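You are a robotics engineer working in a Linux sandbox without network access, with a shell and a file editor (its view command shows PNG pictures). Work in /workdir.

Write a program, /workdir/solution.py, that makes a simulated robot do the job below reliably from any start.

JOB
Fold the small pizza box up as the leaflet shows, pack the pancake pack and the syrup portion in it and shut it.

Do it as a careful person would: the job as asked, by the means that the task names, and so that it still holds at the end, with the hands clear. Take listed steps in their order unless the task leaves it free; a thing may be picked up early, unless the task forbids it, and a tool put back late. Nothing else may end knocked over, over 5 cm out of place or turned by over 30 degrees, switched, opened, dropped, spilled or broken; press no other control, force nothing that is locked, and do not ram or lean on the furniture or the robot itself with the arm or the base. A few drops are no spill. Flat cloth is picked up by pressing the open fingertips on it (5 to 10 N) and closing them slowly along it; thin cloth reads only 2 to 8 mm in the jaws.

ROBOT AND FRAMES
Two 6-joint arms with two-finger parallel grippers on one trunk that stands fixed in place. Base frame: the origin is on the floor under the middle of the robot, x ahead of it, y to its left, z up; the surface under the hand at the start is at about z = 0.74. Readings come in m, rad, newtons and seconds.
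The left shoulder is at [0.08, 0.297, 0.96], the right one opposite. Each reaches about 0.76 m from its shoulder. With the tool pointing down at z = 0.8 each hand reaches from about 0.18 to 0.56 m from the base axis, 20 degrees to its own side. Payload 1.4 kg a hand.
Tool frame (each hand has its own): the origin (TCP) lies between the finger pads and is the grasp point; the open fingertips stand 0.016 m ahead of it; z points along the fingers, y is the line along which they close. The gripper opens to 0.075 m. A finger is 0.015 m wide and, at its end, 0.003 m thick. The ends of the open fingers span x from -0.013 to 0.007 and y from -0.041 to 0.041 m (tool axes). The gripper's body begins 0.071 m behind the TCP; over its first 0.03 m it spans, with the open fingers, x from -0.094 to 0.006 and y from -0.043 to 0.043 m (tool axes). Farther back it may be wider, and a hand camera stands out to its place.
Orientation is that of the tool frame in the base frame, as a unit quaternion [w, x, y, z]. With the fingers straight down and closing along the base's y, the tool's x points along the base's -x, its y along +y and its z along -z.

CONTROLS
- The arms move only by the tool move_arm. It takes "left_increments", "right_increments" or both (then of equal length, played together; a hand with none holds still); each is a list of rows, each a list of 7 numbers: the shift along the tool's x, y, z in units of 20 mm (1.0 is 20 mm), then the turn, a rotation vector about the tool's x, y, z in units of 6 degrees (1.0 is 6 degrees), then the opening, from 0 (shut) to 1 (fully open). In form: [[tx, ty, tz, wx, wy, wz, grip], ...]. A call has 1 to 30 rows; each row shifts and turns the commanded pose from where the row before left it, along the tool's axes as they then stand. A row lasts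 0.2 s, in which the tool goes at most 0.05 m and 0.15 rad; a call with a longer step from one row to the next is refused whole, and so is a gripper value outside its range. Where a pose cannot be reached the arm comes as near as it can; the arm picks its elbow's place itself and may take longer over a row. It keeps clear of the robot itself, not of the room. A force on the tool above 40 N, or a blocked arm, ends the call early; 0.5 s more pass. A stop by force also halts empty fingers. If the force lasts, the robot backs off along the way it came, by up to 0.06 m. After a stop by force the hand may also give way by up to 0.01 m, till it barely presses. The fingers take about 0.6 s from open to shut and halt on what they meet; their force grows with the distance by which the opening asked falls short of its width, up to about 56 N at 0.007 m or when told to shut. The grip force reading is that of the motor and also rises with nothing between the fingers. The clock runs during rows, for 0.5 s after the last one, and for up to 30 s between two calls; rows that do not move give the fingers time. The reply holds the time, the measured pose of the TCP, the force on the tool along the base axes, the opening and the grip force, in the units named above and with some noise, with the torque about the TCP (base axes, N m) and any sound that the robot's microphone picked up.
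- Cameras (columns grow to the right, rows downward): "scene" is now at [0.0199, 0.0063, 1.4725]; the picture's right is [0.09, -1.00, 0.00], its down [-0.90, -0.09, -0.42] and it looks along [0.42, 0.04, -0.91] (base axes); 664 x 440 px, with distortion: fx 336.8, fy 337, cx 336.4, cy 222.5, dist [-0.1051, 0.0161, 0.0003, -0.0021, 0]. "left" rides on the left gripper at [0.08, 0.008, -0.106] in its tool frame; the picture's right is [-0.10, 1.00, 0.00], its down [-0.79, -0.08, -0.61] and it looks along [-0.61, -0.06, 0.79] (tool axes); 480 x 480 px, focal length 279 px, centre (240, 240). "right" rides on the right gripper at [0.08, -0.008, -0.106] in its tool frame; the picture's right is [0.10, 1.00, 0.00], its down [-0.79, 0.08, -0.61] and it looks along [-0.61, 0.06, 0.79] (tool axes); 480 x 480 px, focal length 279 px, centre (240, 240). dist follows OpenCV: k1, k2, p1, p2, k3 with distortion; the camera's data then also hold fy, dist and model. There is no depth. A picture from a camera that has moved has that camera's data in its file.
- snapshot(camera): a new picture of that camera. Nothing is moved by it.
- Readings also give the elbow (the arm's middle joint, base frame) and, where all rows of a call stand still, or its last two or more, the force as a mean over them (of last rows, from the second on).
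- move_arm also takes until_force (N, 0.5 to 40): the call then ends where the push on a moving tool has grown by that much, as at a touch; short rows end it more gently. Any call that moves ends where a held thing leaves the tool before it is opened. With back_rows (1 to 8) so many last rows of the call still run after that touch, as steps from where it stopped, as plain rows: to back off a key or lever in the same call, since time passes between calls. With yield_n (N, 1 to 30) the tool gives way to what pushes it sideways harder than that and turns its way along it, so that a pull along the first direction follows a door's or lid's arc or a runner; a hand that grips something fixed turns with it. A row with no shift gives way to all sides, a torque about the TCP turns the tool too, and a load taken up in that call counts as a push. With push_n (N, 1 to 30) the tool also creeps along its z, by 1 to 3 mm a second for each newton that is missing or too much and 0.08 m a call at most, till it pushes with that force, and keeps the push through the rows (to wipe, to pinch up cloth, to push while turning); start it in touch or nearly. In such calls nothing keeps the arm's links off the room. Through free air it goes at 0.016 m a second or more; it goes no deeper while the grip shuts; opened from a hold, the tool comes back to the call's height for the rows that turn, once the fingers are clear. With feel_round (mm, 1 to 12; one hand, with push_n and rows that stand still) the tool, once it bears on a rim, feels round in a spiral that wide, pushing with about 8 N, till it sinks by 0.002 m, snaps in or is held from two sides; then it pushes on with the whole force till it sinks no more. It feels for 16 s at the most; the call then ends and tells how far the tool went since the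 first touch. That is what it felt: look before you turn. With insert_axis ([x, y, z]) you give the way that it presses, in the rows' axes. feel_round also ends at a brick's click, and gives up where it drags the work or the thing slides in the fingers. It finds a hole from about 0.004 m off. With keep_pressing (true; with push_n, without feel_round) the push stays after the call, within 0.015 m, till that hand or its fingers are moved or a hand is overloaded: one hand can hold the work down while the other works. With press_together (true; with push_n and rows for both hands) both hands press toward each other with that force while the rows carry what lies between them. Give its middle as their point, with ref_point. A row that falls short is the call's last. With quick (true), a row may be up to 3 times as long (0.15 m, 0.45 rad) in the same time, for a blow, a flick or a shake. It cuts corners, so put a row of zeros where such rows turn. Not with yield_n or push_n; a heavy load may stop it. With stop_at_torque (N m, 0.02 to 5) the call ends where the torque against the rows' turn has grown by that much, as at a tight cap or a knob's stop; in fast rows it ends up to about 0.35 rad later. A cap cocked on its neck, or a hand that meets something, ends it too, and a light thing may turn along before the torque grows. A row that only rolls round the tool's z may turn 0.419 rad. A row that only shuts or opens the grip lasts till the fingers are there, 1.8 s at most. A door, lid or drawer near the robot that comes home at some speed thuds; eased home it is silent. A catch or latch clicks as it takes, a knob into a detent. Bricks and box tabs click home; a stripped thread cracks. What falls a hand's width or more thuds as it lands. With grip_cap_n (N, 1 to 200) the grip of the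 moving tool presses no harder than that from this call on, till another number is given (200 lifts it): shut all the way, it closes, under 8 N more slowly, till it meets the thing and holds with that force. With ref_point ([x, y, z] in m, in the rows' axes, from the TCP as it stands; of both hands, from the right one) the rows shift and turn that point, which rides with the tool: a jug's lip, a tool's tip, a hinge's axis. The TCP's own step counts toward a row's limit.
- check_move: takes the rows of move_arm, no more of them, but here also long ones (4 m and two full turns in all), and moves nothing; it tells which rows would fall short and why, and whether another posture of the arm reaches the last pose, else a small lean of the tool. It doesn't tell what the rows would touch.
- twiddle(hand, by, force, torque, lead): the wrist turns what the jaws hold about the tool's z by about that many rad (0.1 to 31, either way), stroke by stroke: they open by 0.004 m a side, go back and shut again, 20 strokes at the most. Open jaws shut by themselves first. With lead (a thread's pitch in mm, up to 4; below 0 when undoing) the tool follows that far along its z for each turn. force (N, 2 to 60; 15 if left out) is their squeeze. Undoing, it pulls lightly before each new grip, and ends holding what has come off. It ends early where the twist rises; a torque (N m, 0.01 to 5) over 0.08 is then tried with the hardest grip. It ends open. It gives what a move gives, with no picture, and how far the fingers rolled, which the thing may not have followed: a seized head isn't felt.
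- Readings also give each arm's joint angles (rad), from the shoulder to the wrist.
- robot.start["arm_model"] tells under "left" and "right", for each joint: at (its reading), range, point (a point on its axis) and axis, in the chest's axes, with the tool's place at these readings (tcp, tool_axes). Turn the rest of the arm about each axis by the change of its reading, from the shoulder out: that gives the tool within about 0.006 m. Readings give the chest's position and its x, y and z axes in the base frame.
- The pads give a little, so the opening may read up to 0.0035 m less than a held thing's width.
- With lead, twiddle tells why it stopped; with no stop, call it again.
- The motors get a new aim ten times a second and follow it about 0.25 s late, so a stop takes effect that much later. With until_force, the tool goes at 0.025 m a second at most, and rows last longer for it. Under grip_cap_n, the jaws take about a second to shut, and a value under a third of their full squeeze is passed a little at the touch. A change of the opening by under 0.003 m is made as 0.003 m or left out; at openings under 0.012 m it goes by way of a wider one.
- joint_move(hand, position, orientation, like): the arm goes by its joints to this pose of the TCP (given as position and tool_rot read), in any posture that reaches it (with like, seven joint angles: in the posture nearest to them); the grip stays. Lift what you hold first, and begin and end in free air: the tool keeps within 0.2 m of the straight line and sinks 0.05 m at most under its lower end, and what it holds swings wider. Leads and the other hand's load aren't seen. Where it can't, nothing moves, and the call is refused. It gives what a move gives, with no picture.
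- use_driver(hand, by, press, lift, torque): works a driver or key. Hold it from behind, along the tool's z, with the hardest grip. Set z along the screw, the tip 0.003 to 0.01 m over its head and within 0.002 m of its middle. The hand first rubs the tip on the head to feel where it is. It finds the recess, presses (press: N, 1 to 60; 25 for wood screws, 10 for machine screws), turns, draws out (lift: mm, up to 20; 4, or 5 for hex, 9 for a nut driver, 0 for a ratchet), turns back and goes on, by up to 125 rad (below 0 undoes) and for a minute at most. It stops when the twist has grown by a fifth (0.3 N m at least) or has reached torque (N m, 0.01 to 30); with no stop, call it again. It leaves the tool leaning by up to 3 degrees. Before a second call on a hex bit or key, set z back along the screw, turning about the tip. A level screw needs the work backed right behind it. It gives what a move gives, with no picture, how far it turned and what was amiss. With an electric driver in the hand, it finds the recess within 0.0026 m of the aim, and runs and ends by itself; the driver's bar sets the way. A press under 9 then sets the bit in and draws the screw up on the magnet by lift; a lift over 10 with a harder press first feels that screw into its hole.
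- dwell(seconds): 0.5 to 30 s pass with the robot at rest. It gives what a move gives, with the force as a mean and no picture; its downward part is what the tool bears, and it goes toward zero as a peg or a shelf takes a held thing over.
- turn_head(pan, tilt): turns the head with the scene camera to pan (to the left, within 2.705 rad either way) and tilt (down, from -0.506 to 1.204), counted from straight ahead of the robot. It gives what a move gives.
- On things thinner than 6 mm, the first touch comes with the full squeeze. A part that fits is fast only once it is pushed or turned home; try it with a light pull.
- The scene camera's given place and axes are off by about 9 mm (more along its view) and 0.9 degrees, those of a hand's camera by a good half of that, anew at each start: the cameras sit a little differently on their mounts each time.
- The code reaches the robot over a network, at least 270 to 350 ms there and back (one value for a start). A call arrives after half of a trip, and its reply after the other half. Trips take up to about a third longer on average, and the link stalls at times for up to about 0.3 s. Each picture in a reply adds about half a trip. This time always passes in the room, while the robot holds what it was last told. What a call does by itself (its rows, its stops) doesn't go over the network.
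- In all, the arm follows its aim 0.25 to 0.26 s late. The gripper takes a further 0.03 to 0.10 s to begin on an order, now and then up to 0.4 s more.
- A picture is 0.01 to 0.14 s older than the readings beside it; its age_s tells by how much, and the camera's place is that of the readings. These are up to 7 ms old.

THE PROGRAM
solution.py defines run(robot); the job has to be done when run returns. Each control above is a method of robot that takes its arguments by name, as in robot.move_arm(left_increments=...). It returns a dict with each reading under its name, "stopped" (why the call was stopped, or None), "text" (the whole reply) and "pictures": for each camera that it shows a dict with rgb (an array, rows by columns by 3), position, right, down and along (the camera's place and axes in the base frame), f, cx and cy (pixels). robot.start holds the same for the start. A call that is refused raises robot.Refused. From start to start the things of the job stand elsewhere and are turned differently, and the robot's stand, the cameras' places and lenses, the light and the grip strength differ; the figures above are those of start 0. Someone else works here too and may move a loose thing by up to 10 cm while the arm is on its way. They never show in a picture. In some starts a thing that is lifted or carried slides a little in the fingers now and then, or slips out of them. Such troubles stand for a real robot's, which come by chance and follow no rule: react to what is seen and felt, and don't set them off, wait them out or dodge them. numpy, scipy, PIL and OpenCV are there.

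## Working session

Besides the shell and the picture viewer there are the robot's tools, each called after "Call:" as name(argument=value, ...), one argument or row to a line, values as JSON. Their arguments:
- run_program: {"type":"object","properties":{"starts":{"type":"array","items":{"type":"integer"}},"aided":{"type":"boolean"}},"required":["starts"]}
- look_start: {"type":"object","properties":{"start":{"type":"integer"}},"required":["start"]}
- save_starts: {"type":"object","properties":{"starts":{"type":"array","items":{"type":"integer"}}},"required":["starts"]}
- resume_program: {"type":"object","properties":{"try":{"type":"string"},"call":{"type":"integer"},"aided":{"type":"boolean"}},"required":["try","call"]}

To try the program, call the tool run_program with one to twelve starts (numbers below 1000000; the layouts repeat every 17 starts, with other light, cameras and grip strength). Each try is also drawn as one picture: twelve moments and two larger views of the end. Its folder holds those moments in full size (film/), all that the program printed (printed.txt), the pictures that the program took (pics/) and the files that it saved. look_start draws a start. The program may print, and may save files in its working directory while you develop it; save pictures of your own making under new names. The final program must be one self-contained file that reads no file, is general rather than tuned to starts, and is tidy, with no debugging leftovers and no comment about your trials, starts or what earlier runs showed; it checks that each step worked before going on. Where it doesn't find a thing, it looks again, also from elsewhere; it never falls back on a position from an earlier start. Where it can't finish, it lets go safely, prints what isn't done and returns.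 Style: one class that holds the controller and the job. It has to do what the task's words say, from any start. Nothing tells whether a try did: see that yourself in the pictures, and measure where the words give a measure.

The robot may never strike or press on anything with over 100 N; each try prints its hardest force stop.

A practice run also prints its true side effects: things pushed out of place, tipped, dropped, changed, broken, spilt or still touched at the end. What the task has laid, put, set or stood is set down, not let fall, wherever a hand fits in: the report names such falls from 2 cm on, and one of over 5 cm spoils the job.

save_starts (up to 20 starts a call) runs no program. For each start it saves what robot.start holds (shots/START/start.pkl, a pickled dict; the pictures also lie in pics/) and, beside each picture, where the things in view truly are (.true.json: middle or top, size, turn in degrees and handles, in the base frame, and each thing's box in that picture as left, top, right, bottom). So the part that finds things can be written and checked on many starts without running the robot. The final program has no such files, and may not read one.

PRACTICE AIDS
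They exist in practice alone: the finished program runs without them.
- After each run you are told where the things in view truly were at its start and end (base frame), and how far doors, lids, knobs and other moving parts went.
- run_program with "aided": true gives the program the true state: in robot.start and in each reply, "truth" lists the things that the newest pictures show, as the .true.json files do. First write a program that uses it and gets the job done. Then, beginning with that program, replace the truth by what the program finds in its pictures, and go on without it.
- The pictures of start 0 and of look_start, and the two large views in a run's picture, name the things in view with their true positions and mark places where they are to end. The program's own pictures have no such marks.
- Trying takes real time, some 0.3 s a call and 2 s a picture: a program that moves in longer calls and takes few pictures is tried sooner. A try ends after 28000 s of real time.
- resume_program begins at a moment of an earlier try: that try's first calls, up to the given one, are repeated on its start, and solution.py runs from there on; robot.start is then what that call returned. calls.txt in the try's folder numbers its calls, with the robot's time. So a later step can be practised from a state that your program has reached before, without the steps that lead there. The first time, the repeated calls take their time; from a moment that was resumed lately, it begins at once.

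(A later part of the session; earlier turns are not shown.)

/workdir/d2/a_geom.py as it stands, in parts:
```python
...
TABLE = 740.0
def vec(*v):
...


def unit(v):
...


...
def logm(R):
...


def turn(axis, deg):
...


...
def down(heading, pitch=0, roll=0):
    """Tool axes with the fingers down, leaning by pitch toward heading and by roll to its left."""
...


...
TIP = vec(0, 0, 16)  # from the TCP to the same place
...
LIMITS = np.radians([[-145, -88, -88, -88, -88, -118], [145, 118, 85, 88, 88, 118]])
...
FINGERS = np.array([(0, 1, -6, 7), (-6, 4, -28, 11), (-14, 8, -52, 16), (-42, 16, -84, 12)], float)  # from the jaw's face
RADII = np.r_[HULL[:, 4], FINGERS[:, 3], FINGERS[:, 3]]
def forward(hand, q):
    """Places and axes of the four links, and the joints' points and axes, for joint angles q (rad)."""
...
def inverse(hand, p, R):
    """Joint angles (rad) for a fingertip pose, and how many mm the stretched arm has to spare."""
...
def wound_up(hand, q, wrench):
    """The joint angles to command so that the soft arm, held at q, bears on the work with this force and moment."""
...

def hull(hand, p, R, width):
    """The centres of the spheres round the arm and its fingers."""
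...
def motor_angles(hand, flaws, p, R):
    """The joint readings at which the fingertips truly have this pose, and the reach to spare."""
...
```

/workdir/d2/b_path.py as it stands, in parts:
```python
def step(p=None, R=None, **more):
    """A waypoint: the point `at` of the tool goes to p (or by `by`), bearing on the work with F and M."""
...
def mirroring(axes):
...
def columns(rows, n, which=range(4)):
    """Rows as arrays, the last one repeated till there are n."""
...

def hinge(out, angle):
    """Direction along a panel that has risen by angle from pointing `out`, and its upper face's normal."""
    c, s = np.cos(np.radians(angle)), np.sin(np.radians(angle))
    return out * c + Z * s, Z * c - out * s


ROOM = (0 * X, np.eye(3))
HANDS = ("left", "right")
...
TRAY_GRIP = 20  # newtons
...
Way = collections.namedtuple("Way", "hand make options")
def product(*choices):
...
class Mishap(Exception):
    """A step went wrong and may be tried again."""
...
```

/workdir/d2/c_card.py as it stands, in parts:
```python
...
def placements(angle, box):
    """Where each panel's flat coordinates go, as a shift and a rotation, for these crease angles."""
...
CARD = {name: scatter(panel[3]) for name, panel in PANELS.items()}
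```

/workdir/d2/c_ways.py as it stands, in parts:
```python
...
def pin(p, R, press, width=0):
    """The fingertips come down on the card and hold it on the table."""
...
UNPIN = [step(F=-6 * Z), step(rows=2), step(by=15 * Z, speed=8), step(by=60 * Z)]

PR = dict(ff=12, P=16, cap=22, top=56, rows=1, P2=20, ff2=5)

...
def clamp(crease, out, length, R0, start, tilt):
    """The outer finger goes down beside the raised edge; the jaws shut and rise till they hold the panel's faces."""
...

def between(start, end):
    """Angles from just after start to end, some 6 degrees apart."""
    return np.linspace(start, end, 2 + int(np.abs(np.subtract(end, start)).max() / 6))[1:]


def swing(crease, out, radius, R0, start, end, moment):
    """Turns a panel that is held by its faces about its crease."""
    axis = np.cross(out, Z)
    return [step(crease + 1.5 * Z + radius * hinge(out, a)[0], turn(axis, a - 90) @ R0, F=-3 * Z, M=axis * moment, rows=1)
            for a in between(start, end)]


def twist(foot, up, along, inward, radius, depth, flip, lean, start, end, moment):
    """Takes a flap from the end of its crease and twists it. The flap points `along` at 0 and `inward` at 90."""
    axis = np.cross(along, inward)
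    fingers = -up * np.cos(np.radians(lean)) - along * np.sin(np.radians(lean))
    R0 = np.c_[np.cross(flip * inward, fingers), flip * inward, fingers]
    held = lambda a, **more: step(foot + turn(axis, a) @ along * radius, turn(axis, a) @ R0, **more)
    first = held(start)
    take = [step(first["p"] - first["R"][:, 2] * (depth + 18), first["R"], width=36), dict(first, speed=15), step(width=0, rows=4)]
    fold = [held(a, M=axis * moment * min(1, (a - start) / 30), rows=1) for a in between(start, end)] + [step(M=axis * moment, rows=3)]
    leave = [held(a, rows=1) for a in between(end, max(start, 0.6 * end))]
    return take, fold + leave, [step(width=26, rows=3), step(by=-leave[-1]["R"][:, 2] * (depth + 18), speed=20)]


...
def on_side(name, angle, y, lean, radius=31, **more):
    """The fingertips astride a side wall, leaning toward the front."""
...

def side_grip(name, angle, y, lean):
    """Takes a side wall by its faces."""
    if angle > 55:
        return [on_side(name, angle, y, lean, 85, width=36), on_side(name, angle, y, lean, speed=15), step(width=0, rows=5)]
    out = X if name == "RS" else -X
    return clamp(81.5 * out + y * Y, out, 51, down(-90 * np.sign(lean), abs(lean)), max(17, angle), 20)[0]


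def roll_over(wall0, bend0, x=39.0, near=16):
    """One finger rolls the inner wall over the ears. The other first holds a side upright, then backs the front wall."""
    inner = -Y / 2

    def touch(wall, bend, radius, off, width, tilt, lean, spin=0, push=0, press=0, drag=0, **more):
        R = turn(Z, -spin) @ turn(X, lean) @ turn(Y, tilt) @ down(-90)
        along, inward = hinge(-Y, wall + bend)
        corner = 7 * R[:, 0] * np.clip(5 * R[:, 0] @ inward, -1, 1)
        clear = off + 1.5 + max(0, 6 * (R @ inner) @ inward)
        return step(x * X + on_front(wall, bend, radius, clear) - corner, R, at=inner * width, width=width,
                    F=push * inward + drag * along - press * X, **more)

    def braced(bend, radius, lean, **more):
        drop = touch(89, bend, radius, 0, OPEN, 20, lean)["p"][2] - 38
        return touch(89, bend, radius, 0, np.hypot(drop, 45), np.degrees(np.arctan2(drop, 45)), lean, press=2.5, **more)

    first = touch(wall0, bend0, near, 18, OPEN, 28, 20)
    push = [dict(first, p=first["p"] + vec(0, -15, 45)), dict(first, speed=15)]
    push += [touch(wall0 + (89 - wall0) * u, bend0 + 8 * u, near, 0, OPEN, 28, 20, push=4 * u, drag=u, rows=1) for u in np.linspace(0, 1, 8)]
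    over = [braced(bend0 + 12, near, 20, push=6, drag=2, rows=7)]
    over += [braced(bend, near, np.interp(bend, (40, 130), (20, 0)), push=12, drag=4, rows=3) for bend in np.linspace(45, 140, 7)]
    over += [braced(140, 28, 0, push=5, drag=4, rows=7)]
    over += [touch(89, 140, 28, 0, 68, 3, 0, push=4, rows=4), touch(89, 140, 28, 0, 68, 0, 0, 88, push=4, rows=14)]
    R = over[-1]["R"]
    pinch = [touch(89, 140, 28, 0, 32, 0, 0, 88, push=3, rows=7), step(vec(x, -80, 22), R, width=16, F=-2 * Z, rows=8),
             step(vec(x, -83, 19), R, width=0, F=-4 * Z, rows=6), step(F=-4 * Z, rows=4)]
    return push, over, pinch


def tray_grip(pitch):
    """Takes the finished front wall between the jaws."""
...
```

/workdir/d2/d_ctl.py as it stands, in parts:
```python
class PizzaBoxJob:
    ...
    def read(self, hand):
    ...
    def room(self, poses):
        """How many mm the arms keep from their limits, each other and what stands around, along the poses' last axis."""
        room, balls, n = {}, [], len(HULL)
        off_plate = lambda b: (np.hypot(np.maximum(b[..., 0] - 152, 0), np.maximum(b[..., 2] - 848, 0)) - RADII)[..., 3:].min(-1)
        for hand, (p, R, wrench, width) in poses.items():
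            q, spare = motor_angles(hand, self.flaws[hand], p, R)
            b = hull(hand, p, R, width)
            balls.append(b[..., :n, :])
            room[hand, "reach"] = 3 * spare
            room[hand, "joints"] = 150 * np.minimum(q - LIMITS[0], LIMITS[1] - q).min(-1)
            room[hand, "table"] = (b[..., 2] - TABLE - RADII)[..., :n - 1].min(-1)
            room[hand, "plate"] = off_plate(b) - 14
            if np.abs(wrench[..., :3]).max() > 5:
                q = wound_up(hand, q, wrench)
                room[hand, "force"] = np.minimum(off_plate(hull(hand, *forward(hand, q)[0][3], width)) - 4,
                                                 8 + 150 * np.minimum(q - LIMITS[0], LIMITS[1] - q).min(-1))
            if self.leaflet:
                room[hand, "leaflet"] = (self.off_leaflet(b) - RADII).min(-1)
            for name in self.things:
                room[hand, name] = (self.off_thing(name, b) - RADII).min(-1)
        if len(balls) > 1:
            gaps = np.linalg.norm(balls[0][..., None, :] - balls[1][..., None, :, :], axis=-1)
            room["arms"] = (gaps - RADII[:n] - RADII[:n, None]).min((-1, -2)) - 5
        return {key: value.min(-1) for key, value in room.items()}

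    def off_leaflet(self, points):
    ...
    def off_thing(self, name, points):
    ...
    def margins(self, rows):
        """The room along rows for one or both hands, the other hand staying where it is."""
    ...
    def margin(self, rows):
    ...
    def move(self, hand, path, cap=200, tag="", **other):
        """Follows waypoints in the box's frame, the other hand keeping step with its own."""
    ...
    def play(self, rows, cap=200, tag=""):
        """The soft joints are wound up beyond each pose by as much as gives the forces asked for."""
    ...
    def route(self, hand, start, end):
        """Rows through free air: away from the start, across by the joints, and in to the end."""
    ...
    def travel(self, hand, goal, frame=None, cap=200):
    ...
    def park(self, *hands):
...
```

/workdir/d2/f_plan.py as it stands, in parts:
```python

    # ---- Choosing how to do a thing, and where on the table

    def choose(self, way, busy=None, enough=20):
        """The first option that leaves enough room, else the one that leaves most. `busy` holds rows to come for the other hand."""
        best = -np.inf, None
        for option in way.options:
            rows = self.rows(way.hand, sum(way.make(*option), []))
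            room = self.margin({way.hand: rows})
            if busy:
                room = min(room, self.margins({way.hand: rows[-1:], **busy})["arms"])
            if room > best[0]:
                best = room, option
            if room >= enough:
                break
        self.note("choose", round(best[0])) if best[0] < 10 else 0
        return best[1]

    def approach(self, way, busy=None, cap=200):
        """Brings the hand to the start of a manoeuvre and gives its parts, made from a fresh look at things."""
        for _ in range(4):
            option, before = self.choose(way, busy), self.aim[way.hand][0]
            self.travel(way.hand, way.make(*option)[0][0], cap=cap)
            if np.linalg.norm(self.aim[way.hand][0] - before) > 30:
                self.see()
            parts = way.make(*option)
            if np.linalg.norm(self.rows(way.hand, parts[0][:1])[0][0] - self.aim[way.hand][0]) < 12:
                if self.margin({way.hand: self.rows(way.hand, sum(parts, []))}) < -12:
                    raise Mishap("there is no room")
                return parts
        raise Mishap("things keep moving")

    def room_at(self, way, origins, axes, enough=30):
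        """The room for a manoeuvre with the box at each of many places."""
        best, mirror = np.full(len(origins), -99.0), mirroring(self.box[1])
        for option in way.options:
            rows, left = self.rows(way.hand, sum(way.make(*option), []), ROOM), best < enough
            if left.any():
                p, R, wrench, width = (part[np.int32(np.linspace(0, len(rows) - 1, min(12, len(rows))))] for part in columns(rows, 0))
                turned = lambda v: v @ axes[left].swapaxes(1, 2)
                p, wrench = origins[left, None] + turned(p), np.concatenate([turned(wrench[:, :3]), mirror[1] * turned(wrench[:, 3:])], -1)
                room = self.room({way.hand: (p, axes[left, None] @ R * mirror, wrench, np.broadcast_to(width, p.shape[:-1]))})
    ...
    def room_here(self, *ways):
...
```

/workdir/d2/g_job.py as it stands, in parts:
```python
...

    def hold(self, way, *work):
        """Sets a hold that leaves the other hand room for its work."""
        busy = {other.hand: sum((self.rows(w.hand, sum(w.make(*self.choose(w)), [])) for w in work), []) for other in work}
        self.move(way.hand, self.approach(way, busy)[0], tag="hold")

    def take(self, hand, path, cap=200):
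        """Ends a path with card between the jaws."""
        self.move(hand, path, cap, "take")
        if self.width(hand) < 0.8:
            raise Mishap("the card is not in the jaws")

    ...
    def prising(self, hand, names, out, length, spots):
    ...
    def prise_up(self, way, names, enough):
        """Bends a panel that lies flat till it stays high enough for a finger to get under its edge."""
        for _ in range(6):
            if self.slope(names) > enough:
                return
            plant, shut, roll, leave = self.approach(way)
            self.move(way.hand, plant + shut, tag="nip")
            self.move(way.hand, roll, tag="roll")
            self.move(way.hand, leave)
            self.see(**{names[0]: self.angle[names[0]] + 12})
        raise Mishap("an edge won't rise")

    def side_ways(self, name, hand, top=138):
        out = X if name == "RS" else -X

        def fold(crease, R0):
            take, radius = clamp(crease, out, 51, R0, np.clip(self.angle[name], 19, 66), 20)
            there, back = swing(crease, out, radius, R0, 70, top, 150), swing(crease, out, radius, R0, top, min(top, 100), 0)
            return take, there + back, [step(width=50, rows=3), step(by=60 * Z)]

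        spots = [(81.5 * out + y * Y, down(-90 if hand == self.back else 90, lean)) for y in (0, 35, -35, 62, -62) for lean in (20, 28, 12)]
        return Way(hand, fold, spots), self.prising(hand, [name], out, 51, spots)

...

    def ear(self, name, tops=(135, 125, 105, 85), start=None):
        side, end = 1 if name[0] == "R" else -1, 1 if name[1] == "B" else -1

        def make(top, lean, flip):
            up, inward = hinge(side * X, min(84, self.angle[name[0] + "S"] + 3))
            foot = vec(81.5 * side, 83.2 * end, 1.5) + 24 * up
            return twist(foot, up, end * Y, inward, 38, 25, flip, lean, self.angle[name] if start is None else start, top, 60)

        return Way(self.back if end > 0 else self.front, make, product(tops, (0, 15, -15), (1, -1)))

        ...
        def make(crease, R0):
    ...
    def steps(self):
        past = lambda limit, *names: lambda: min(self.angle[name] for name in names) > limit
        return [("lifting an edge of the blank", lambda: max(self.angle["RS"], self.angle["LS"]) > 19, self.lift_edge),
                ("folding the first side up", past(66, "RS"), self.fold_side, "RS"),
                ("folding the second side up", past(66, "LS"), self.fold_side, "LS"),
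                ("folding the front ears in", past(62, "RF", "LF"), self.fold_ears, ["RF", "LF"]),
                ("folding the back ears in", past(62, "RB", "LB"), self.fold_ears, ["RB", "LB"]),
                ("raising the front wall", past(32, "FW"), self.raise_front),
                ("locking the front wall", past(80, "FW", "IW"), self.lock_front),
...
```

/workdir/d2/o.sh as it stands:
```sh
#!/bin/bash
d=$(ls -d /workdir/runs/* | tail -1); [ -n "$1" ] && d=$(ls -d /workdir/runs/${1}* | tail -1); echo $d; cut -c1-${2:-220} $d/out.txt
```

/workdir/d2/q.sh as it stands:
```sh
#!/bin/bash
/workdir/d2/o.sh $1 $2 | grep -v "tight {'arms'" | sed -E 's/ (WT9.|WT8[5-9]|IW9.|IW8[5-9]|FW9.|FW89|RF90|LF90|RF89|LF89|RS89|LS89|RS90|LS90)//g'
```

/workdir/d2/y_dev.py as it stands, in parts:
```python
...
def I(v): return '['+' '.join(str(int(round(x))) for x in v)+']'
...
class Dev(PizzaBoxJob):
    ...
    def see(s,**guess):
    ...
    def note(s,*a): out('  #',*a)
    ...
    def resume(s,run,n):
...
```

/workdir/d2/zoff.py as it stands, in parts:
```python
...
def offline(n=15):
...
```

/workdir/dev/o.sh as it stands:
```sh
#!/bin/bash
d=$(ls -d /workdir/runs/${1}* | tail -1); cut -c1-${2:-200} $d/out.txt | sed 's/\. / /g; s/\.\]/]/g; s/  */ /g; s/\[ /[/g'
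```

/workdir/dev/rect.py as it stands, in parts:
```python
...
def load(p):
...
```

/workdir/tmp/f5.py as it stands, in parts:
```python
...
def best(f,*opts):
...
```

Call:
resume_program(
  try="086_start11",
  call=44,
  aided=true,
)

```text
start 11: the program ran to its end; ended at 136 s after 7 calls; force stops 0; side effects: none; picture: runs/088_start11/film.png
truly, at the start (base frame, m): small pizza box middle [0.362, -0.01, 0.741], turned 14.0 degrees; pancake pack middle [0.491, 0.346, 0.751], turned 150.0 degrees; small pizza box inside top [0.361, -0.008, 0.743], turned 14.0 degrees; syrup portion middle [0.427, -0.378, 0.749], turned 17.0 degrees; small pizza box inner wall middle [0.404, -0.174, 0.741], turned to -0.0 degrees (shut 90.0, open 0.0); small pizza box lid middle [0.307, 0.202, 0.741], turned to 0.0 degrees (shut 90.0, open 0.0); small pizza box wall top middle [0.397, -0.147, 0.741], turned to -0.0 degrees (shut 90.0, open 0.0); small pizza box right lid wing middle [0.4, 0.23, 0.741], turned to 0.0 degrees (shut 90.0, open 0.0); small pizza box left front ear middle [0.286, -0.145, 0.741], turned to -0.0 degrees (shut 90.0, open 0.0); small pizza box front wall middle [0.39, -0.119, 0.741], turned to -0.0 degrees (shut 90.0, open 0.0); small pizza box back wall middle [0.334, 0.099, 0.741], turned to -0.0 degrees (shut 90.0, open 0.0); small pizza box right back ear middle [0.438, 0.125, 0.741], turned to 0.0 degrees (shut 90.0, open 0.0); small pizza box left lid wing middle [0.213, 0.182, 0.741], turned to 0.0 degrees (shut 90.0, open 0.0); small pizza box lid flap middle [0.282, 0.302, 0.741], turned to 0.0 degrees (shut 90.0, open 0.0); small pizza box left back ear middle [0.23, 0.072, 0.741], turned to 0.0 degrees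 (shut 90.0, open 0.0); small pizza box right front ear middle [0.493, -0.092, 0.741], turned to -0.0 degrees (shut 90.0, open 0.0)
truly, at the end (base frame, m): pancake pack middle [0.491, 0.346, 0.751], turned 150.0 degrees; syrup portion middle [0.427, -0.378, 0.749], turned 17.0 degrees; small pizza box lid flap middle [0.282, 0.302, 0.741], turned to 0.0 degrees (shut 90.0, open 0.0); small pizza box lid middle [0.307, 0.202, 0.741], turned to 0.0 degrees (shut 90.0, open 0.0); small pizza box right lid wing middle [0.4, 0.23, 0.741], turned to 0.0 degrees (shut 90.0, open 0.0); small pizza box inner wall middle [0.404, -0.174, 0.741], turned to -0.0 degrees (shut 90.0, open 0.0)
truly, parts that move: small pizza box inner wall turns from 90 (shut) to 0 (open) degrees: -0 at the start, -0 to -0 on the way, -0 at the end; small pizza box lid turns from 90 (shut) to 0 (open) degrees: 0 at the start, 0 to 0 on the way, 0 at the end; small pizza box wall top turns from 90 (shut) to 0 (open) degrees: -0 at the start, -0 to -0 on the way, -0 at the end; small pizza box right lid wing turns from 90 (shut) to 0 (open) degrees: 0 at the start, 0 to 0 on the way, 0 at the end; small pizza box left front ear turns from 90 (shut) to 0 (open) degrees: -0 at the start, -0 to -0 on the way, -0 at the end; small pizza box front wall turns from 90 (shut) to 0 (open) degrees: -0 at the start, -0 to -0 on the way, -0 at the end; small pizza box back wall turns from 90 (shut) to 0 (open) degrees: -0 at the start, -0 to -0 on the way, -0 at the end; small pizza box right back ear turns from 90 (shut) to 0 (open) degrees: 0 at the start, 0 to 0 on the way, 0 at the end
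```

```bash
cd /workdir; d2/o.sh
```

```text
/workdir/runs/088_start11
  # choose -29
  File "solution.py", line 1452, in experiment
    j.hold(hold,way)
    ~~~~~~^^^^^^^^^^
  File "solution.py", line 1114, in hold
    self.move(way.hand, self.approach(way, busy)[0], tag="hold")
                        ~~~~~~~~~~~~~^^^^^^^^^^^
  File "solution.py", line 1007, in approach
    raise Mishap("there is no room")
<run_path>.Mishap: there is no room

END robot 118 s, real 3 s, cpu 2 s, calls 46
```

```bash
cd /workdir; cat tmp/p1.py | head -30; python3 -c "
import pickle;l=pickle.load(open('tmp/layouts.pkl','rb'));print(type(l),list(l)[:20]);k=list(l)[0];print(l[k].keys() if isinstance(l[k],dict) else l[k])"
```

```text
import sys,time
exec(open('/workdir/d2/zoff.py').read())
L=pickle.load(open('/workdir/tmp/layouts.pkl','rb'))
for n in map(int,sys.argv[1:]):
    j=offline(n); vars(j).update(L[n]); res=[]; t0=time.time()
    j.note=lambda *a:None
    def place(tag,*ways):
        f=j.better_place(ways)
        if f: j.box=f[1][-1],turn(Z,f[2][-1])@j.box[1]
        m=[round(j.room_at(w,j.box[0][None],j.box[1][None])[0]) for w in ways]; mi=mirroring(j.box[1]); A=mi[:,None]*j.box[1]
        res.append('%s%s:%d'%(tag,'(%d,%d,%d)'%(*(j.box[0]*mi)[:2],round(np.degrees(np.arctan2(A[1,0],A[0,0]))%360)) if f else '',min(m))+(str(m) if min(m)<5 else ''))
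    name,hand=max(product(("RS","LS"),(j.back,j.front)),key=lambda job:j.room_here(*j.side_ways(*job,70))); res.append('%s%s:%d'%(name,hand[0],j.room_here(*j.side_ways(name,hand,70)))); j.angle[name]=22
    for name in ('RS','LS'): w=j.side_ways(name,j.back); place(name,*w[:1+(j.angle[name]<19)]); j.angle[name]=76
    place('fe',*j.ear_ways(['RF','LF'])); j.angle.update(RF=72,LF=72)
    place('be',*j.ear_ways(['RB','LB'])); j.angle.update(RB=72,LB=72)
    place('front',*j.front_ways()); j.angle.update(FW=44,IW=20,WT=4)
    place('roll',*j.roll_ways()); j.angle.update(FW=90,IW=90,WT=90,RS=90,LS=90,RF=90,LF=90)
    place('back',*j.back_ways()); j.angle.update(BW=36,LID=5,FL=10); j.tray=(15,)
    place('shove',j.shoving()); j.angle.update(BW=39,LID=11)
    place('RW',j.wing('RW')); j.angle.update(RW=72)
    place('LW',j.wing('LW')); j.angle.update(LW=72)
    place('FL',j.flap())
    print(n,' '.join(res),'%.0fs'%(time.time()-t0),flush=True)
<class 'dict'> [11, 15, 2, 0, 1, 10, 13, 16, 3, 4, 5, 6, 7, 8, 9]
dict_keys(['box', 'edge', 'leaflet', 'things', 'flaws', 'front', 'back'])
```

```bash
cd /workdir; cat > tmp/p2.py <<'E'
import sys,time
exec(open('/workdir/d2/zoff.py').read())
L=pickle.load(open('/workdir/tmp/layouts.pkl','rb'))
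def wind(j,hand,rows):
    p,R,wr,w=columns(rows,0); q=motor_angles(hand,j.flaws[hand],p,R)[0]
    return np.linalg.norm(forward(hand,wound_up(hand,q,wr))[0][3][0]-forward(hand,q)[0][3][0],axis=1).max()
for n in map(int,sys.argv[1:]) if len(sys.argv)>1 else L:
    j=offline(n); vars(j).update(L[n]); res=[]; t0=time.time(); j.note=lambda *a:None
    for name,hand in product(("RS","LS"),(j.back,j.front)):
        o=X if name=='RS' else -X; other=j.front if hand==j.back else j.back; e=1 if other==j.back else -1
        way=j.side_ways(name,hand,70)[1]; best=(-99,)
        for opt in way.options:
            rows=j.rows(hand,sum(way.make(*opt),[])); m=j.margin({hand:rows})
            if m<max(best[0],-10): continue
            for x,dy,h,pi in product((70,100,40),(0,45,85),(0,35,-35),(25,12)):
                pr=j.rows(other,pin(-x*o+vec(0,opt[0][1]+e*dy,3),down(-90*e+h,pi),20)+[step(F=-20*Z+5*o)])
                mm=j.margins({other:pr}); mm.pop('arms'); a=j.margins({other:pr[-1:],hand:rows[::3]})['arms']
                t=min(m,a,*mm.values())
                if t>best[0]: best=(t,int(opt[0][1]),x,dy,h,pi,'w%d/%d'%(wind(j,hand,rows),wind(j,other,pr)))
                if t>=min(m,15): break
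            if best[0]>15: break
        res.append('%s%s:%d%s'%(name,'b' if hand==j.back else 'f',best[0],list(best[1:]) if best[0]>-5 else ''))
    print(n,I(j.box[0][:2]),' '.join(res).replace(', ',','),flush=True)
E
time python3 tmp/p2.py
```

```text
11 [360 -6] RSb:0[-62,70,85,0,25,'w102/116'] RSf:14[-62,100,85,0,25,'w92/135'] LSb:20[0,100,85,0,25,'w180/59'] LSf:21[-62,100,85,35,25,'w194/80']
15 [373 75] RSb:1[62,100,85,0,25,'w84/130'] RSf:-3[62,70,85,0,25,'w91/109'] LSb:20[62,100,85,0,25,'w185/74'] LSf:20[0,100,85,0,25,'w191/64']
2 [500 109] RSb:-99 RSf:-48 LSb:-99 LSf:5[-62,70,85,-35,25,'w198/115']
0 [379 145] RSb:-99 RSf:-2[35,40,85,-35,25,'w84/160'] LSb:-99 LSf:15[0,100,85,-35,25,'w165/100']
1 [292 -16] RSb:-99 RSf:-99 LSb:-2[0,40,85,-35,25,'w189/63'] LSf:11[62,100,85,0,25,'w162/36']
10 [436 169] RSb:13[35,100,85,35,25,'w129/143'] RSf:-5 LSb:21[62,100,85,35,25,'w174/62'] LSf:18[35,100,85,0,25,'w182/110']
13 [344 103] RSb:6[-62,70,85,35,25,'w144/125'] RSf:17[-35,100,85,0,25,'w108/124'] LSb:21[0,100,85,35,25,'w147/52'] LSf:8[-35,100,85,35,25,'w176/111']
16 [508 12] RSb:-30 RSf:-99 LSb:20[62,100,85,0,25,'w185/67'] LSf:-99
3 [497 41] RSb:-99 RSf:-64 LSb:-99 LSf:20[0,100,85,0,25,'w187/67']
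4 [414 74] RSb:0[-62,70,85,0,25,'w120/112'] RSf:5[62,100,85,0,25,'w87/136'] LSb:20[0,100,85,0,25,'w195/49'] LSf:16[0,100,85,0,25,'w194/100']
5 [368 24] RSb:-2[0,40,85,35,25,'w93/133'] RSf:8[-62,100,85,0,25,'w90/140'] LSb:20[0,100,85,0,25,'w191/57'] LSf:20[0,100,85,0,25,'w192/78']
6 [495 114] RSb:-2[62,40,85,35,25,'w123/146'] RSf:-99 LSb:20[62,100,85,0,25,'w182/58'] LSf:-99
7 [412 94] RSb:-99 RSf:1[0,70,85,0,25,'w89/141'] LSb:-99 LSf:15[0,100,85,-35,25,'w188/97']
8 [441 23] RSb:0[62,70,85,0,25,'w94/133'] RSf:-99 LSb:20[35,100,85,0,25,'w202/68'] LSf:-99
9 [471 79] RSb:1[35,70,85,35,25,'w120/142'] RSf:-99 LSb:21[35,100,85,35,25,'w163/67'] LSf:-99
real	1m30.868s
user	1m30.554s
sys	0m0.392s
```

```bash
cd /workdir; cat > tmp/w1.py <<'E'
exec(open('/workdir/d2/zoff.py').read())
j=offline(15); res=[]
for f in sorted(glob.glob('/workdir/runs/08*/log.pkl')):
    for l in pickle.load(open(f,'rb')):
        if 'tag' not in l or 'command' not in l['memo']: continue
        j.reply=r=l['r']
        for h in HANDS:
            if r['stopped']: continue
            (p,R),(c,C)=j.read(h),l['memo']['command'][h]
            dq=np.degrees(inverse(h,c,C)[0]-inverse(h,p,R)[0])
            res.append((np.linalg.norm(c-C@TIP-p+R@TIP),np.degrees(np.linalg.norm(logm(C@R.T))),f[14:25],l['n'],h[0],I(dq),I(r[h+'_ft_force'])))
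        if r['stopped']: print(f[14:25],l['n'],r['stopped'][:200])
for x in sorted(res)[::-1][:8]: print('%.0f mm %.0f deg'%x[:2],*x[2:])
print([x for x in res if x[2].startswith('087')][-2:])
E
python3 tmp/w1.py
```

```text
084_start11 49 stopped in row 4 (left hand): the force on the tool passed its limit at 40 N (the readings are from after the stop); the commanded pose is now the measured one
085_start11 58 stopped in row 6 (left hand): the arm was blocked (hand on something outside); the commanded pose is now the measured one
086_start11 66 stopped in row 15 (left hand): the force on the tool passed its limit at 40 N (the readings are from after the stop); the commanded pose is now the measured one
086_start11 225 stopped in row 4 (left hand): the force on the tool passed its limit at 40 N (the readings are from after the stop); the commanded pose is now the measured one
086_start15 305 stopped in row 4 (left hand): the arm was blocked (hand on something outside); the commanded pose is now the measured one
086_start15 359 stopped in row 27 (left hand): the held thing left the tool; the commanded pose is now the measured one
087_start11 60 stopped in row 1 (left hand): the arm was blocked (hand on something outside); the commanded pose is now the measured one
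145 mm 26 deg 084_start11 48 l [-2 8 5 12 -3 -1] [8 2 22]
129 mm 22 deg 084_start11 47 l [-2 8 5 9 0 0] [6 0 22]
129 mm 22 deg 084_start11 46 l [-2 8 5 9 0 0] [7 2 22]
126 mm 18 deg 086_start15 304 l [0 10 4 0 11 0] [0 -1 28]
125 mm 22 deg 085_start11 71 l [-2 7 4 11 -3 -1] [6 0 19]
118 mm 21 deg 087_start11 59 l [-1 6 4 11 -7 -3] [2 1 16]
118 mm 21 deg 085_start11 72 l [-1 6 4 11 -5 -2] [4 1 18]
117 mm 21 deg 085_start11 48 l [-1 6 4 10 -3 -1] [5 0 16]
[(np.float64(118.14486438573319), np.float64(20.81800813961184), '087_start11', 59, 'l', '[-1 6 4 11 -7 -3]', '[2 1 16]'), (np.float64(2.0765275411219255), np.float64(0.19344708459837537), '087_start11', 59, 'r', '[0 0 0 0 0 0]', '[0 -1 0]')]
```

```bash
cd /workdir; grep -n -A16 "def squeeze" d2/old2/f_fold.py; cat > tmp/p3.py <<'E'
exec(open('/workdir/d2/zoff.py').read())
j=offline(2); j.resume('086_start2',84); way=j.side_ways('RS',j.back)[0]
print(j.room_here(way), j.angle['RS'])
for o in way.options[:3]:
    rows=j.rows(way.hand,sum(way.make(*o),[])); print({k:int(v) for k,v in j.margins({way.hand:rows}).items() if v<20},[int(j.margin({way.hand:[r]})) for r in rows])
E
python3 tmp/p3.py; d2/q.sh 086_start15 150 | sed -n 2,32p
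```

```text
77:    def squeeze(self, crease, out, length, R0, start, end, tilt=28):
78-        """One finger pins the card well inside the crease while the other closes over the standing panel and lays it down."""
79-        axis, inner = np.cross(out, Z), -np.sign(R0[:, 1] @ out) * Y / 2
80-        overhang = length * np.cos(np.radians(start)) + 1.5
81-        inset, press = min(length + 3, OPEN - overhang), 18
82-        pin, radius = crease - inset * out + 3 * Z, inset * np.sin(np.radians(tilt)) + 2
83-
84-        def held(width, lean, p=pin, **more):
85-            return step(p, turn(axis, lean) @ R0, width=width, at=inner * width, **more)
86-
87-        wide = pin + max(0, inset + overhang + 12 - OPEN) * out
88-        plant = [held(OPEN, -2, wide + (length + 15) * Z), held(OPEN, -2, wide + 10 * Z, speed=15), held(OPEN, -2, pin + 8 * Z, speed=6),
89-                 held(OPEN, -2, speed=5), held(OPEN, -2, F=-6 * Z), held(OPEN, -2, F=-press * Z)]
90-        jaws = []
91-        for angle in np.linspace(start, 90 + tilt, 7)[1:]:
92-            lean = np.interp(angle, (start, 90 + tilt), (0, tilt))
93-            jaws.append((min(OPEN, (inset * out + length * hinge(out, angle)[0]) @ hinge(out, lean)[0] + 1.5), lean))
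38.0224634165491 36.7
{('right', 'reach'): -287, ('right', 'joints'): -7} [114, 110, 101, 89, 85, 81, 81, 81, 81, 79, 78, 77, 75, 77, 79, 80, 82, 84, 85, 86, 88, 89, 90, 91, 91, 91, 91, 91, 94, 97, 70, 38, 4, -32, -70, -110, -152, -195, -240, -287, -242, -199, -157, -117, -78, -41, -6, -6, -6, -6, -20, -39]
{('right', 'reach'): -180, ('right', 'joints'): 18} [108, 96, 84, 71, 67, 63, 63, 63, 63, 62, 60, 59, 58, 59, 61, 63, 65, 66, 68, 69, 70, 71, 72, 73, 73, 73, 73, 73, 76, 78, 79, 79, 78, 68, 30, -8, -49, -91, -135, -180, -137, -95, -54, -15, 22, 59, 78, 78, 78, 78, 80, 61]
{('right', 'reach'): -384, ('right', 'joints'): -29} [40, 46, 51, 56, 57, 58, 55, 51, 48, 50, 53, 55, 58, 57, 56, 55, 54, 53, 51, 50, 49, 47, 46, 45, 45, 45, 45, 45, 22, -3, -31, -62, -96, -132, -169, -209, -250, -293, -338, -384, -340, -297, -256, -216, -178, -141, -106, -106, -106, -106, -120, -138]
gauge [7 -2 0] chi2 0.8 19
  # == lifting an edge of the blank 44
roll[51] l[-72 -6 1] e[18 -6 -20] F[2 -3 -7] r[-1 -5 -2] | box[363 79] y-176 LS3  
   see[55] box[362 79] y-176 LS3
roll[59] l[-85 -2 19] e[3 -2 -4] F[2 0 -14] w39/15 | box[354 79] y-176 LS50  
   see[63] box[353 79] y-176 LS21
  # == folding the first side up 63
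  # place -4 -> 30.0 cost 1.0 [ 2  0 -1]
take[68] l[-91 -39 39] e[2 1 6] F[0 0 -6] w2/58 | box[342 78] y-174 LS65  
slide[69] l[-84 -39 39] e[9 1 6] F[-3 1 -4] w2/58 r[0 -3 2] | box[374 79] y178 LS64  
  tight {'l reach': 0, 'l joints': -30}
   see[73] box[370 77] y179 LS34
  # place 9 -> 30.0 cost 3.0 [ 1  1 -1]
  tight {'l reach': 0, 'l joints': -30}
take[78] l[-87 -39 37] e[4 1 9] F[-1 0 -5] w2/58 | box[356 75] y-180 LS66  
  tight {'l joints': 1}
slide[79] l[-97 -35 38] e[-5 5 10] F[-5 1 -8] w2/58 r[1 1 3] | box[388 93] y175 LS68  
  tight {'l reach': -5, 'l joints': -42}
   see[83] box[377 93] y176 LS37
  # route -4 22
  tight {'l reach': -5, 'l joints': -42}
roll[91] r[97 -4 21] e[8 -4 -1] F[-3 0 -13] w42/16 | box[374 94] y176 RS47 LS37  
   see[95] box[378 95] y176 RS19 LS37
roll[99] r[96 -1 16] e[6 -1 -2] F[-1 1 -13] w40/16 | box[378 96] y175 RS61 LS37  
   see[103] box[380 95] y175 RS28 LS37
  # choose 2
take[108] r[86 56 38] e[-6 -6 9] F[-1 -1 -6] w2/58 | box[392 100] y174 RS67 LS37  
  tight {'r joints': 2}
fold[109] r[78 61 88] e[1 -1 -2] F[0 -1 2] w50/0 | box[384 102] y175 RS66 LS36  
   see[112] box[384 102] y175 RS66 LS36
  # choose -6
```

```bash
cd /workdir; cp -r d2 d2_ctx9; python3 - <<'E'
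import re
def sub(f,a,b,new,keep_end=True):
    s=open(f).read(); i=s.index(a); k=s.index(b,i) if b else len(s); open(f,'w').write(s[:i]+new+s[k:])
D='/workdir/d2/'
sub(D+'d_ctl.py','            if np.abs(wrench[..., :3]).max() > 5:','            for name in self.things:','''            if np.abs(wrench[..., :3]).max() > 5:
                q = wound_up(hand, q, wrench)
                beyond = forward(hand, q)[0][3]
                room[hand, "force"] = np.minimum(off_plate(hull(hand, *beyond, width)) - 4, 8 + 150 * np.minimum(q - LIMITS[0], LIMITS[1] - q).min(-1))
                room[hand, "strain"] = 125 - np.linalg.norm(beyond[0] - p, axis=-1)
            if self.leaflet:
                room[hand, "leaflet"] = (self.off_leaflet(b) - RADII).min(-1)
                room[hand, "edge"] = np.where(p[..., 2] < TABLE + 8, ((b[..., n::len(FINGERS), :] - self.edge[0]) @ self.edge[1]).min(-1), 99)
''')
open(D+'f_plan.py','w').write('''
    # ---- Choosing how to do a thing, and where on the table

    def choose(self, way, busy=None, enough=20):
        """The room, the option and the rows of the first option with enough room, else of the one with most.

        `busy` holds the rows that the other hand goes through meanwhile; the hand itself then counts as at its path's end.
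        """
        best = -np.inf, None, None
        for option in way.options:
            rows = self.rows(way.hand, sum(way.make(*option), []))
            room = min(self.room({way.hand: columns(rows, 0)}).values())
            if busy and room > best[0]:
                mine = rows[-1:] if len(busy) > 1 else rows
                room = min(room, self.room({way.hand: columns(mine, 0), self.other(way.hand): columns(busy, 0)})["arms"] + 8)
            if room > best[0]:
                best = room, option, rows
            if room >= enough:
                break
        return best

    def other(self, hand):
        return self.front if hand == self.back else self.back

    def room_for(self, work, hold=None):
        """The room for some manoeuvres of one hand and for the other hand's hold, and the rows of the former."""
        rooms, _, rows = zip(*map(self.choose, work))
        rows = sum(rows, [])
        return min(*rooms, self.choose(hold, rows)[0] if hold else 99), rows

    def approach(self, way, busy=None, cap=200):
        """Brings the hand to the start of a manoeuvre and gives its parts, made from a fresh look at things."""
        for _ in range(4):
            room, option, rows = self.choose(way, busy or [self.aim[self.other(way.hand)]])
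            self.note("choose", round(room)) if room < 8 else 0
            if room < -12:
                raise Mishap("there is no room")
            far = np.linalg.norm(rows[0][0] - self.aim[way.hand][0]) > 30
            self.travel(way.hand, way.make(*option)[0][0], cap=cap)
            if far:
                self.see()
            parts = way.make(*option)
            rows = self.rows(way.hand, sum(parts, []))
            if np.linalg.norm(rows[0][0] - self.aim[way.hand][0]) < 12 and self.margin({way.hand: rows}) > -20:
                return parts
        raise Mishap("things keep moving")

    def room_at(self, way, origins, axes, enough=30):
        """Roughly, the room for a manoeuvre with the box at each of many places."""
        best, mirror = np.full(len(origins), -99.0), mirroring(self.box[1])
        for option in way.options:
            left = best < enough
            if left.any():
                p, R, wrench, width = columns(extremes(self.rows(way.hand, sum(way.make(*option), []), ROOM)), 0)
                turned = lambda v: v @ axes[left].swapaxes(1, 2)
                p, wrench = origins[left, None] + turned(p), np.concatenate([turned(wrench[:, :3]), mirror[1] * turned(wrench[:, 3:])], -1)
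                room = self.room({way.hand: (p, axes[left, None] @ R * mirror, wrench, np.broadcast_to(width, p.shape[:-1]))})
                best[left] = np.maximum(best[left], np.min(list(room.values()), 0))
        return best

    def card_room(self, origins, axes):
        """How far the card keeps from the leaflet, the things and the robot, and its floor from the table's edge."""
        card = np.concatenate([t + CARD[name] @ Q.T for name, (t, Q) in placements(self.angle, ROOM).items()])
        card = origins[:, None] + card @ axes.swapaxes(1, 2)
        room = [self.off_leaflet(card), card[..., 0] - 160, (card[:, :len(CARD["floor"])] - self.edge[0]) @ self.edge[1] + 10]
        return np.min([part.min(1) for part in room + [self.off_thing(name, card) for name in self.things]], 0)

    def drags(self):
        """The holds with which the box can be slid: on the tray's front, on a raised side, or else on the flat card."""
        if self.tray is not None:
            return [Way(self.front, lambda pitch: [tray_grip(pitch), []], [self.tray])]
        names = [name for name in ("RS", "LS") if self.angle[name] > 55] or [name for name in ("RS", "LS") if self.angle[name] > 17]
        drags = [Way(hand, lambda name, *how: side_grip(name, self.angle[name], *how), [(name, y * end, lean * end)])
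                 for name in names for hand, end in ((self.back, 1), (self.front, -1)) for y, lean in ((10, 15), (40, 28))]
        drags = drags or [Way(hand, lambda *how: [pin(*how, 6, 60), UNPIN], [(vec(x, 30 * end, 3), down(-90 * end + swing, 15))])
                          for hand, end in ((self.back, 1), (self.front, -1)) for x in (0, -45) for swing in (-40 * end, 0)]
        return [drag for drag in drags if self.choose(drag)[0] > 0]

    def better_place(self, *jobs):
        """A drag, and the places and turns through which it takes the box to more room; None if there is none.

        Each job is some work and a hold, and room for any one of them will do.
        """
        (origin, axes), here = self.box, max(self.room_for(*job)[0] for job in jobs)
        drags = here < 12 and self.drags()
        if not drags:
            return None
        turns = 10 if max(self.angle["RS"], self.angle["LS"]) > 17 else 0
        grid = np.array(product(range(-13, 14), range(-12, 13), range(-turns, turns + 1)))
        origins, frames = origin + grid * (20, 25, 0), turn(Z, 8 * grid[:, 2]) @ axes
        near = (np.abs(origins * mirroring(axes) - (410, 70, TABLE)) < (135, 160, 1)).all(1) & (frames[:, 0, 0] < -0.68) | (np.abs(grid) < 2).all(1)
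        grid, origins, frames = grid[near], origins[near], frames[near]
        card, start = self.card_room(origins, frames), np.abs(grid).sum(1).argmin()
        a, b = cKDTree(grid).query_pairs(1.8, output_type="ndarray").T
        costs, before = [], []
        for drag in drags:
            p, R, wrench, width = self.rows(drag.hand, drag.make(*drag.options[0])[0], ROOM)[-1]
            reach = self.room_at(Way(drag.hand, lambda: [[step(p, R, width=width)]], [()]), origins, frames)
            toll = 0.45 + np.maximum(12 - card, 0) / 3 + np.maximum(12 - reach, 0) / 3
            graph = coo_matrix((np.linalg.norm(grid[a] - grid[b], axis=1) * (toll[a] + toll[b]) / 2, (a, b)), (len(grid),) * 2)
            for found, part in zip((costs, before), dijkstra(graph, False, start, True)):
                found.append(part)
        cost, best = np.min(costs, 0), (here + 2, None)
        for work, hold in jobs:
            room = np.minimum(card + 5, 30)
            for way in work + [hold] * bool(hold):
                left = room - cost > max(best[0], -40)
                room[~left] = -np.inf
                room[left] = np.minimum(room[left], self.room_at(way, origins[left], frames[left]))
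            for _ in range(6):
                i = (room - cost).argmax()
                if min(room[i], 20) - cost[i] > best[0]:
                    self.box = origins[i], frames[i]
                    best = max(best, (min(room[i], self.room_for(work, hold)[0], 20) - cost[i], i), key=lambda pair: pair[0])
                    room[np.abs(grid - grid[i]).max(1) < 2] = -np.inf
        self.box, route = (origin, axes), [best[1]]
        if best[1] is None:
            return None
        self.note("place", round(here), "->", round(best[0] + cost[best[1]]), "cost", round(cost[best[1]]), grid[best[1]])
        which = np.argmin(costs, 0)[best[1]]
        while route[-1] != start:
            route.append(before[which][route[-1]])
        return drags[which], origins[route[::-1]], 8 * grid[route[::-1], 2]

    def place(self, *jobs):
        """Slides the box over the table till there is room for one of these jobs."""
        for _ in range(4):
            found = self.better_place(*jobs)
            if not found:
                return
            drag, origins, spins = found
            hand, release = drag.hand, []
            self.park(self.other(hand))
            if self.tray is None:
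                grip, release = self.approach(drag)
                self.move(hand, grip, tag="drag")
            (origin, axes), (p, R, wrench, width) = self.box, self.aim[hand]
            if np.linalg.norm(origin - origins[0]) < 15 and self.width(hand) > 0.8:
                stops = np.c_[origins, spins]
                stops = np.concatenate([np.linspace(a, b, 4)[1:] for a, b in zip(stops, stops[1:])] + [stops[-1:]] * 2)
                force = min(-3, wrench[2]) * (Z - 0.45 * unit(origins[-1] - origins[-2]))
                rows = [(goal + Q @ (p - origin), Q @ R, np.r_[force, 0 * Z], width) for goal, Q in zip(stops[:, :3], turn(Z, stops[:, 3]))]
                self.box = origins[-1], turn(Z, spins[-1]) @ axes
                if not self.play({hand: rows}, 200 if self.tray is None else TRAY_GRIP, "slide"):
                    raise Mishap("the box is stuck")
            if release:
                self.move(hand, release)
            name = drag.options[0][0]
            self.see(**{name: max(35, self.angle[name])} if isinstance(name, str) else {})
''')
s=open(D+'b_path.py').read()
s=s.replace('''def hinge(out, angle):''','''def extremes(rows, n=9):
    """The few rows that differ most from each other."""
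    marks = np.array([np.r_[p, 200 * R[:, 2], 100 * R[:, 1], 5 * wrench[:3]] for p, R, wrench, _ in rows])
    chosen, gaps = [], np.linalg.norm(marks - marks.mean(0), axis=1)
    for _ in range(min(n, len(rows))):
        chosen.append(gaps.argmax())
        gaps = np.linalg.norm(marks[:, None] - marks[chosen], axis=2).min(1)
    return [rows[i] for i in chosen]


def hinge(out, angle):''')
open(D+'b_path.py','w').write(s)
sub(D+'c_ways.py','def swing(','def twist(','''def swing(crease, out, radius, R0, start, end, rest):
    """Turns a panel that is held by its faces about its crease, and eases it back to where it will stay."""
    axis = np.cross(out, Z)
    held = lambda angle, strain, rows=1: step(crease + 1.5 * Z + radius * hinge(out, angle)[0], turn(axis, angle - 90) @ R0,
                                              F=-(3 + 5 * strain) * Z, M=axis * 500 * strain, rows=rows)
    return ([held(a, a / end) for a in between(start, end)] + [held(end, 1, 2)]
            + [held(a, (a - rest) / (end - rest)) for a in between(end, rest)])


def heave(y, radius, R0, top=52):
    """With the right side in the jaws, tilts the floor up about the left side's crease and lays it down again."""
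    def held(tilt, strain):
        angle = 70 + 0.4 * tilt
        p = vec(-81.5, y, 1.5) + 163 * hinge(X, tilt)[0] + radius * hinge(X, angle)[0]
        return step(p, turn(-Y, angle - 90) @ R0, F=3 * strain * hinge(X, tilt)[1], rows=1)

    return [held(tilt, tilt / top) for tilt in np.linspace(0, top, 14)] + [held(top, 1)] + [held(tilt, 0) for tilt in np.linspace(top, 0, 14)]


''')
sub(D+'c_ways.py','def side_grip(','def roll_over(','''def side_grip(name, angle, y, lean):
    """Takes a side wall by its faces, and lets go of it."""
    if angle > 55:
        take = [on_side(name, angle, y, lean, 85, width=36), on_side(name, angle, y, lean, speed=15), step(width=0, rows=5)]
        return take, [step(rows=2), step(width=36, rows=3), step(by=60 * Z)]
    out = X if name == "RS" else -X
    return clamp(81.5 * out + y * Y, out, 51, down(-90 * np.sign(lean), abs(lean)), max(17, angle), 20)[0], unclamp(out)


''')
sub(D+'c_ways.py','def between(','def between(','''def unclamp(out):
    """Lets a panel spring back from the jaws without shoving the card."""
    return [step(rows=2), step(by=22 * out - 6 * Z, width=50, rows=4), step(by=15 * out + 15 * Z), step(by=45 * Z)]


''')
sub(D+'c_ways.py','PR = dict(','\n','PR = dict(ff=10, P=19, cap=22, top=56, rows=1, P2=14, ff2=4)')
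sub(D+'g_job.py','    def hold(self','    def take(','''    def ready(self, work, hold=None):
        """Makes room for some work, and sets the other hand's hold or parks that hand."""
        self.place((work, hold))
        self.park(work[0].hand if hold else self.other(work[0].hand))
        if hold:
            self.move(hold.hand, self.approach(hold, self.room_for(work)[1])[0], tag="hold")

''')
sub(D+'g_job.py','            self.move(way.hand, plant + shut','            self.move(way.hand, leave)','''            self.move(way.hand, plant + shut, 14, "nip")
            self.move(way.hand, roll, PR["cap"], "roll")
''')
sub(D+'g_job.py','    def side_ways(','    def ear(self','''    def side_spots(self, out, hand, ys):
        end = 1 if hand == self.back else -1
        return [(81.5 * out + y * end * Y, down(-90 * end, lean)) for y in ys for lean in (20, 28, 12)]

    def start_ways(self, hand):
        """One hand pins the left side down while the other prises the right side up and then tilts the floor by it."""
        def tilt(crease, R0):
            take, radius = clamp(crease, X, 51, R0, np.clip(self.angle["RS"], 19, 66), 20)
            return take, heave(crease[1], radius, R0), unclamp(X)

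        end, spots = -1 if hand == self.back else 1, self.side_spots(X, hand, (30, 55, 0))
        press = lambda y, *R: [pin(vec(-93, y * end, 3), down(*R), PR["P2"]) + [step(F=PR["ff2"] * X - PR["P2"] * Z)]]
        hold = Way(self.other(hand), press, product((45, 68, 15), -90 * end + vec(0, 20, -20), (22, 12)))
        return [Way(hand, tilt, spots), self.prising(hand, ["RS"], X, 51, spots)][:1 + (self.angle["RS"] <= 19)], hold

    def start_sides(self):
        jobs = [self.start_ways(hand) for hand in (self.front, self.back)]
        self.place(*jobs)
        work, hold = max(jobs, key=lambda job: self.room_for(*job)[0])
        self.ready(work, hold)
        self.prise_up(work[-1], ["RS"], 19)
        take, tilt, leave = self.approach(work[0])
        self.take(work[0].hand, take)
        self.move(work[0].hand, tilt[:15], tag="tilt")
        self.move(work[0].hand, tilt[15:] + leave, **{hold.hand: [step(F=-PR["P2"] * Z, rows=1)] * 22 + [step(by=-40 * X + 45 * Z, rows=6), step(by=30 * Z)]})
        self.see(RS=max(37, self.angle["RS"]), LS=24)

    def side_way(self, name, hand):
        out = X if name == "RS" else -X

        def fold(crease, R0):
            take, radius = clamp(crease, out, 51, R0, np.clip(self.angle[name], 17, 66), 20)
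            return take, swing(crease, out, radius, R0, 70, 138, 80), [step(width=36, rows=3), step(by=60 * Z)]

        return Way(hand, fold, self.side_spots(out, hand, (0, 35, -35, 62, -62)))

    def fold_side(self, name):
        jobs = [([self.side_way(name, hand)], None) for hand in (self.back, self.front)]
        self.place(*jobs)
        (way,), _ = max(jobs, key=lambda job: self.room_for(*job)[0])
        self.park(self.other(way.hand))
        take, fold, leave = self.approach(way)
        self.take(way.hand, take)
        self.move(way.hand, fold[:len(fold) // 2 + 2], tag="fold")
        self.move(way.hand, fold[len(fold) // 2 + 2:] + leave)
        self.see(**{name: 76})

''')
s=open(D+'g_job.py').read()
s=s.replace('''[("lifting an edge of the blank", lambda: max(self.angle["RS"], self.angle["LS"]) > 19, self.lift_edge),''','''[("lifting the sides off the table", past(17, "RS", "LS"), self.start_sides),''').replace('past(66, "RS")','past(69, "RS")').replace('past(66, "LS")','past(69, "LS")')
open(D+'g_job.py','w').write(s)
E
cat > tmp/p1.py <<'E'
import sys,time
exec(open('/workdir/d2/zoff.py').read())
L=pickle.load(open('/workdir/tmp/layouts.pkl','rb')); upto=int(sys.argv[1])
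for n in map(int,sys.argv[2:]) if len(sys.argv)>2 else L:
    j=offline(n); vars(j).update(L[n]); res=[]; t0=time.time()
    j.note=lambda *a:None
    def place(tag,*jobs):
        if len(res)>=upto: return
        f=j.better_place(*jobs)
        if f: j.box=f[1][-1],turn(Z,f[2][-1])@j.box[1]
        ms=[round(j.room_for(*job)[0]) for job in jobs]; work,hold=jobs[np.argmax(ms)]; mi=mirroring(j.box[1]); A=mi[:,None]*j.box[1]; why=''
        if max(ms)<5:
            for w in work+[hold]*bool(hold):
                m,_,rows=j.choose(w); r=j.room({w.hand:columns(rows,0)}); why+='%s%d,'%(min(r,key=r.get)[1][:3] if m<5 else '',m)
        res.append('%s%s%s:%d%s'%(tag,'fb'[work[0].hand==j.back] if len(jobs)>1 else '','(%d,%d,%d)'%(*(j.box[0]*mi)[:2],round(np.degrees(np.arctan2(A[1,0],A[0,0]))%360)) if f else '',max(ms),'['+why+']' if why else ''))
    place('st',*[j.start_ways(h) for h in (j.front,j.back)]); j.angle.update(RS=37,LS=24)
    for name in ('RS','LS'): place(name,*[([j.side_way(name,h)],None) for h in (j.back,j.front)]); j.angle[name]=76
    if upto>3: exec(open('/workdir/tmp/p1b.py').read())
    print(n,' '.join(res),'%.0fs'%(time.time()-t0),flush=True)
E
(python3 tmp/p1.py 3 11 15 2 0 1 10 13 16 > tmp/o1 2>&1 &) ; python3 tmp/p1.py 3 3 4 5 6 7 8 9; sleep 5; cat tmp/o1
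```

```text
3 stf(437,-59,211):-49[16,edg2,8,] RSf:48 LSf:46 4s
4 stf(374,73,166):16 RSb:26 LSb:46 3s
5 stf(387,24,175):15 RSb:28 LSb(367,24,175):31 8s
6 stf(414,188,149):0[7,joi0,20,] RSb:18 LSb:40 3s
7 stb(371,93,190):7 RSf:22 LSf:36 2s
8 stb:12 RSb(441,-1,165):45 LSb(421,-1,165):38 6s
9 stf(411,153,145):-10[edg-2,joi-9,31,] RSb:29 LSb:46 4s
11 stf(379,55,165):19 RSb:21 LSb:46 2s
15 stf(432,-25,183):15 RSf(432,-25,191):38 LSf(432,-25,199):46 12s
2 stf(459,-41,192):9 RSf(479,-16,208):45 LSf(479,-16,216):32 9s
0 stb(359,-80,205):11 RSf(379,-80,205):20 LSf:46 6s
1 stb(372,-40,196):15 RSf:21 LSf:28 3s
```

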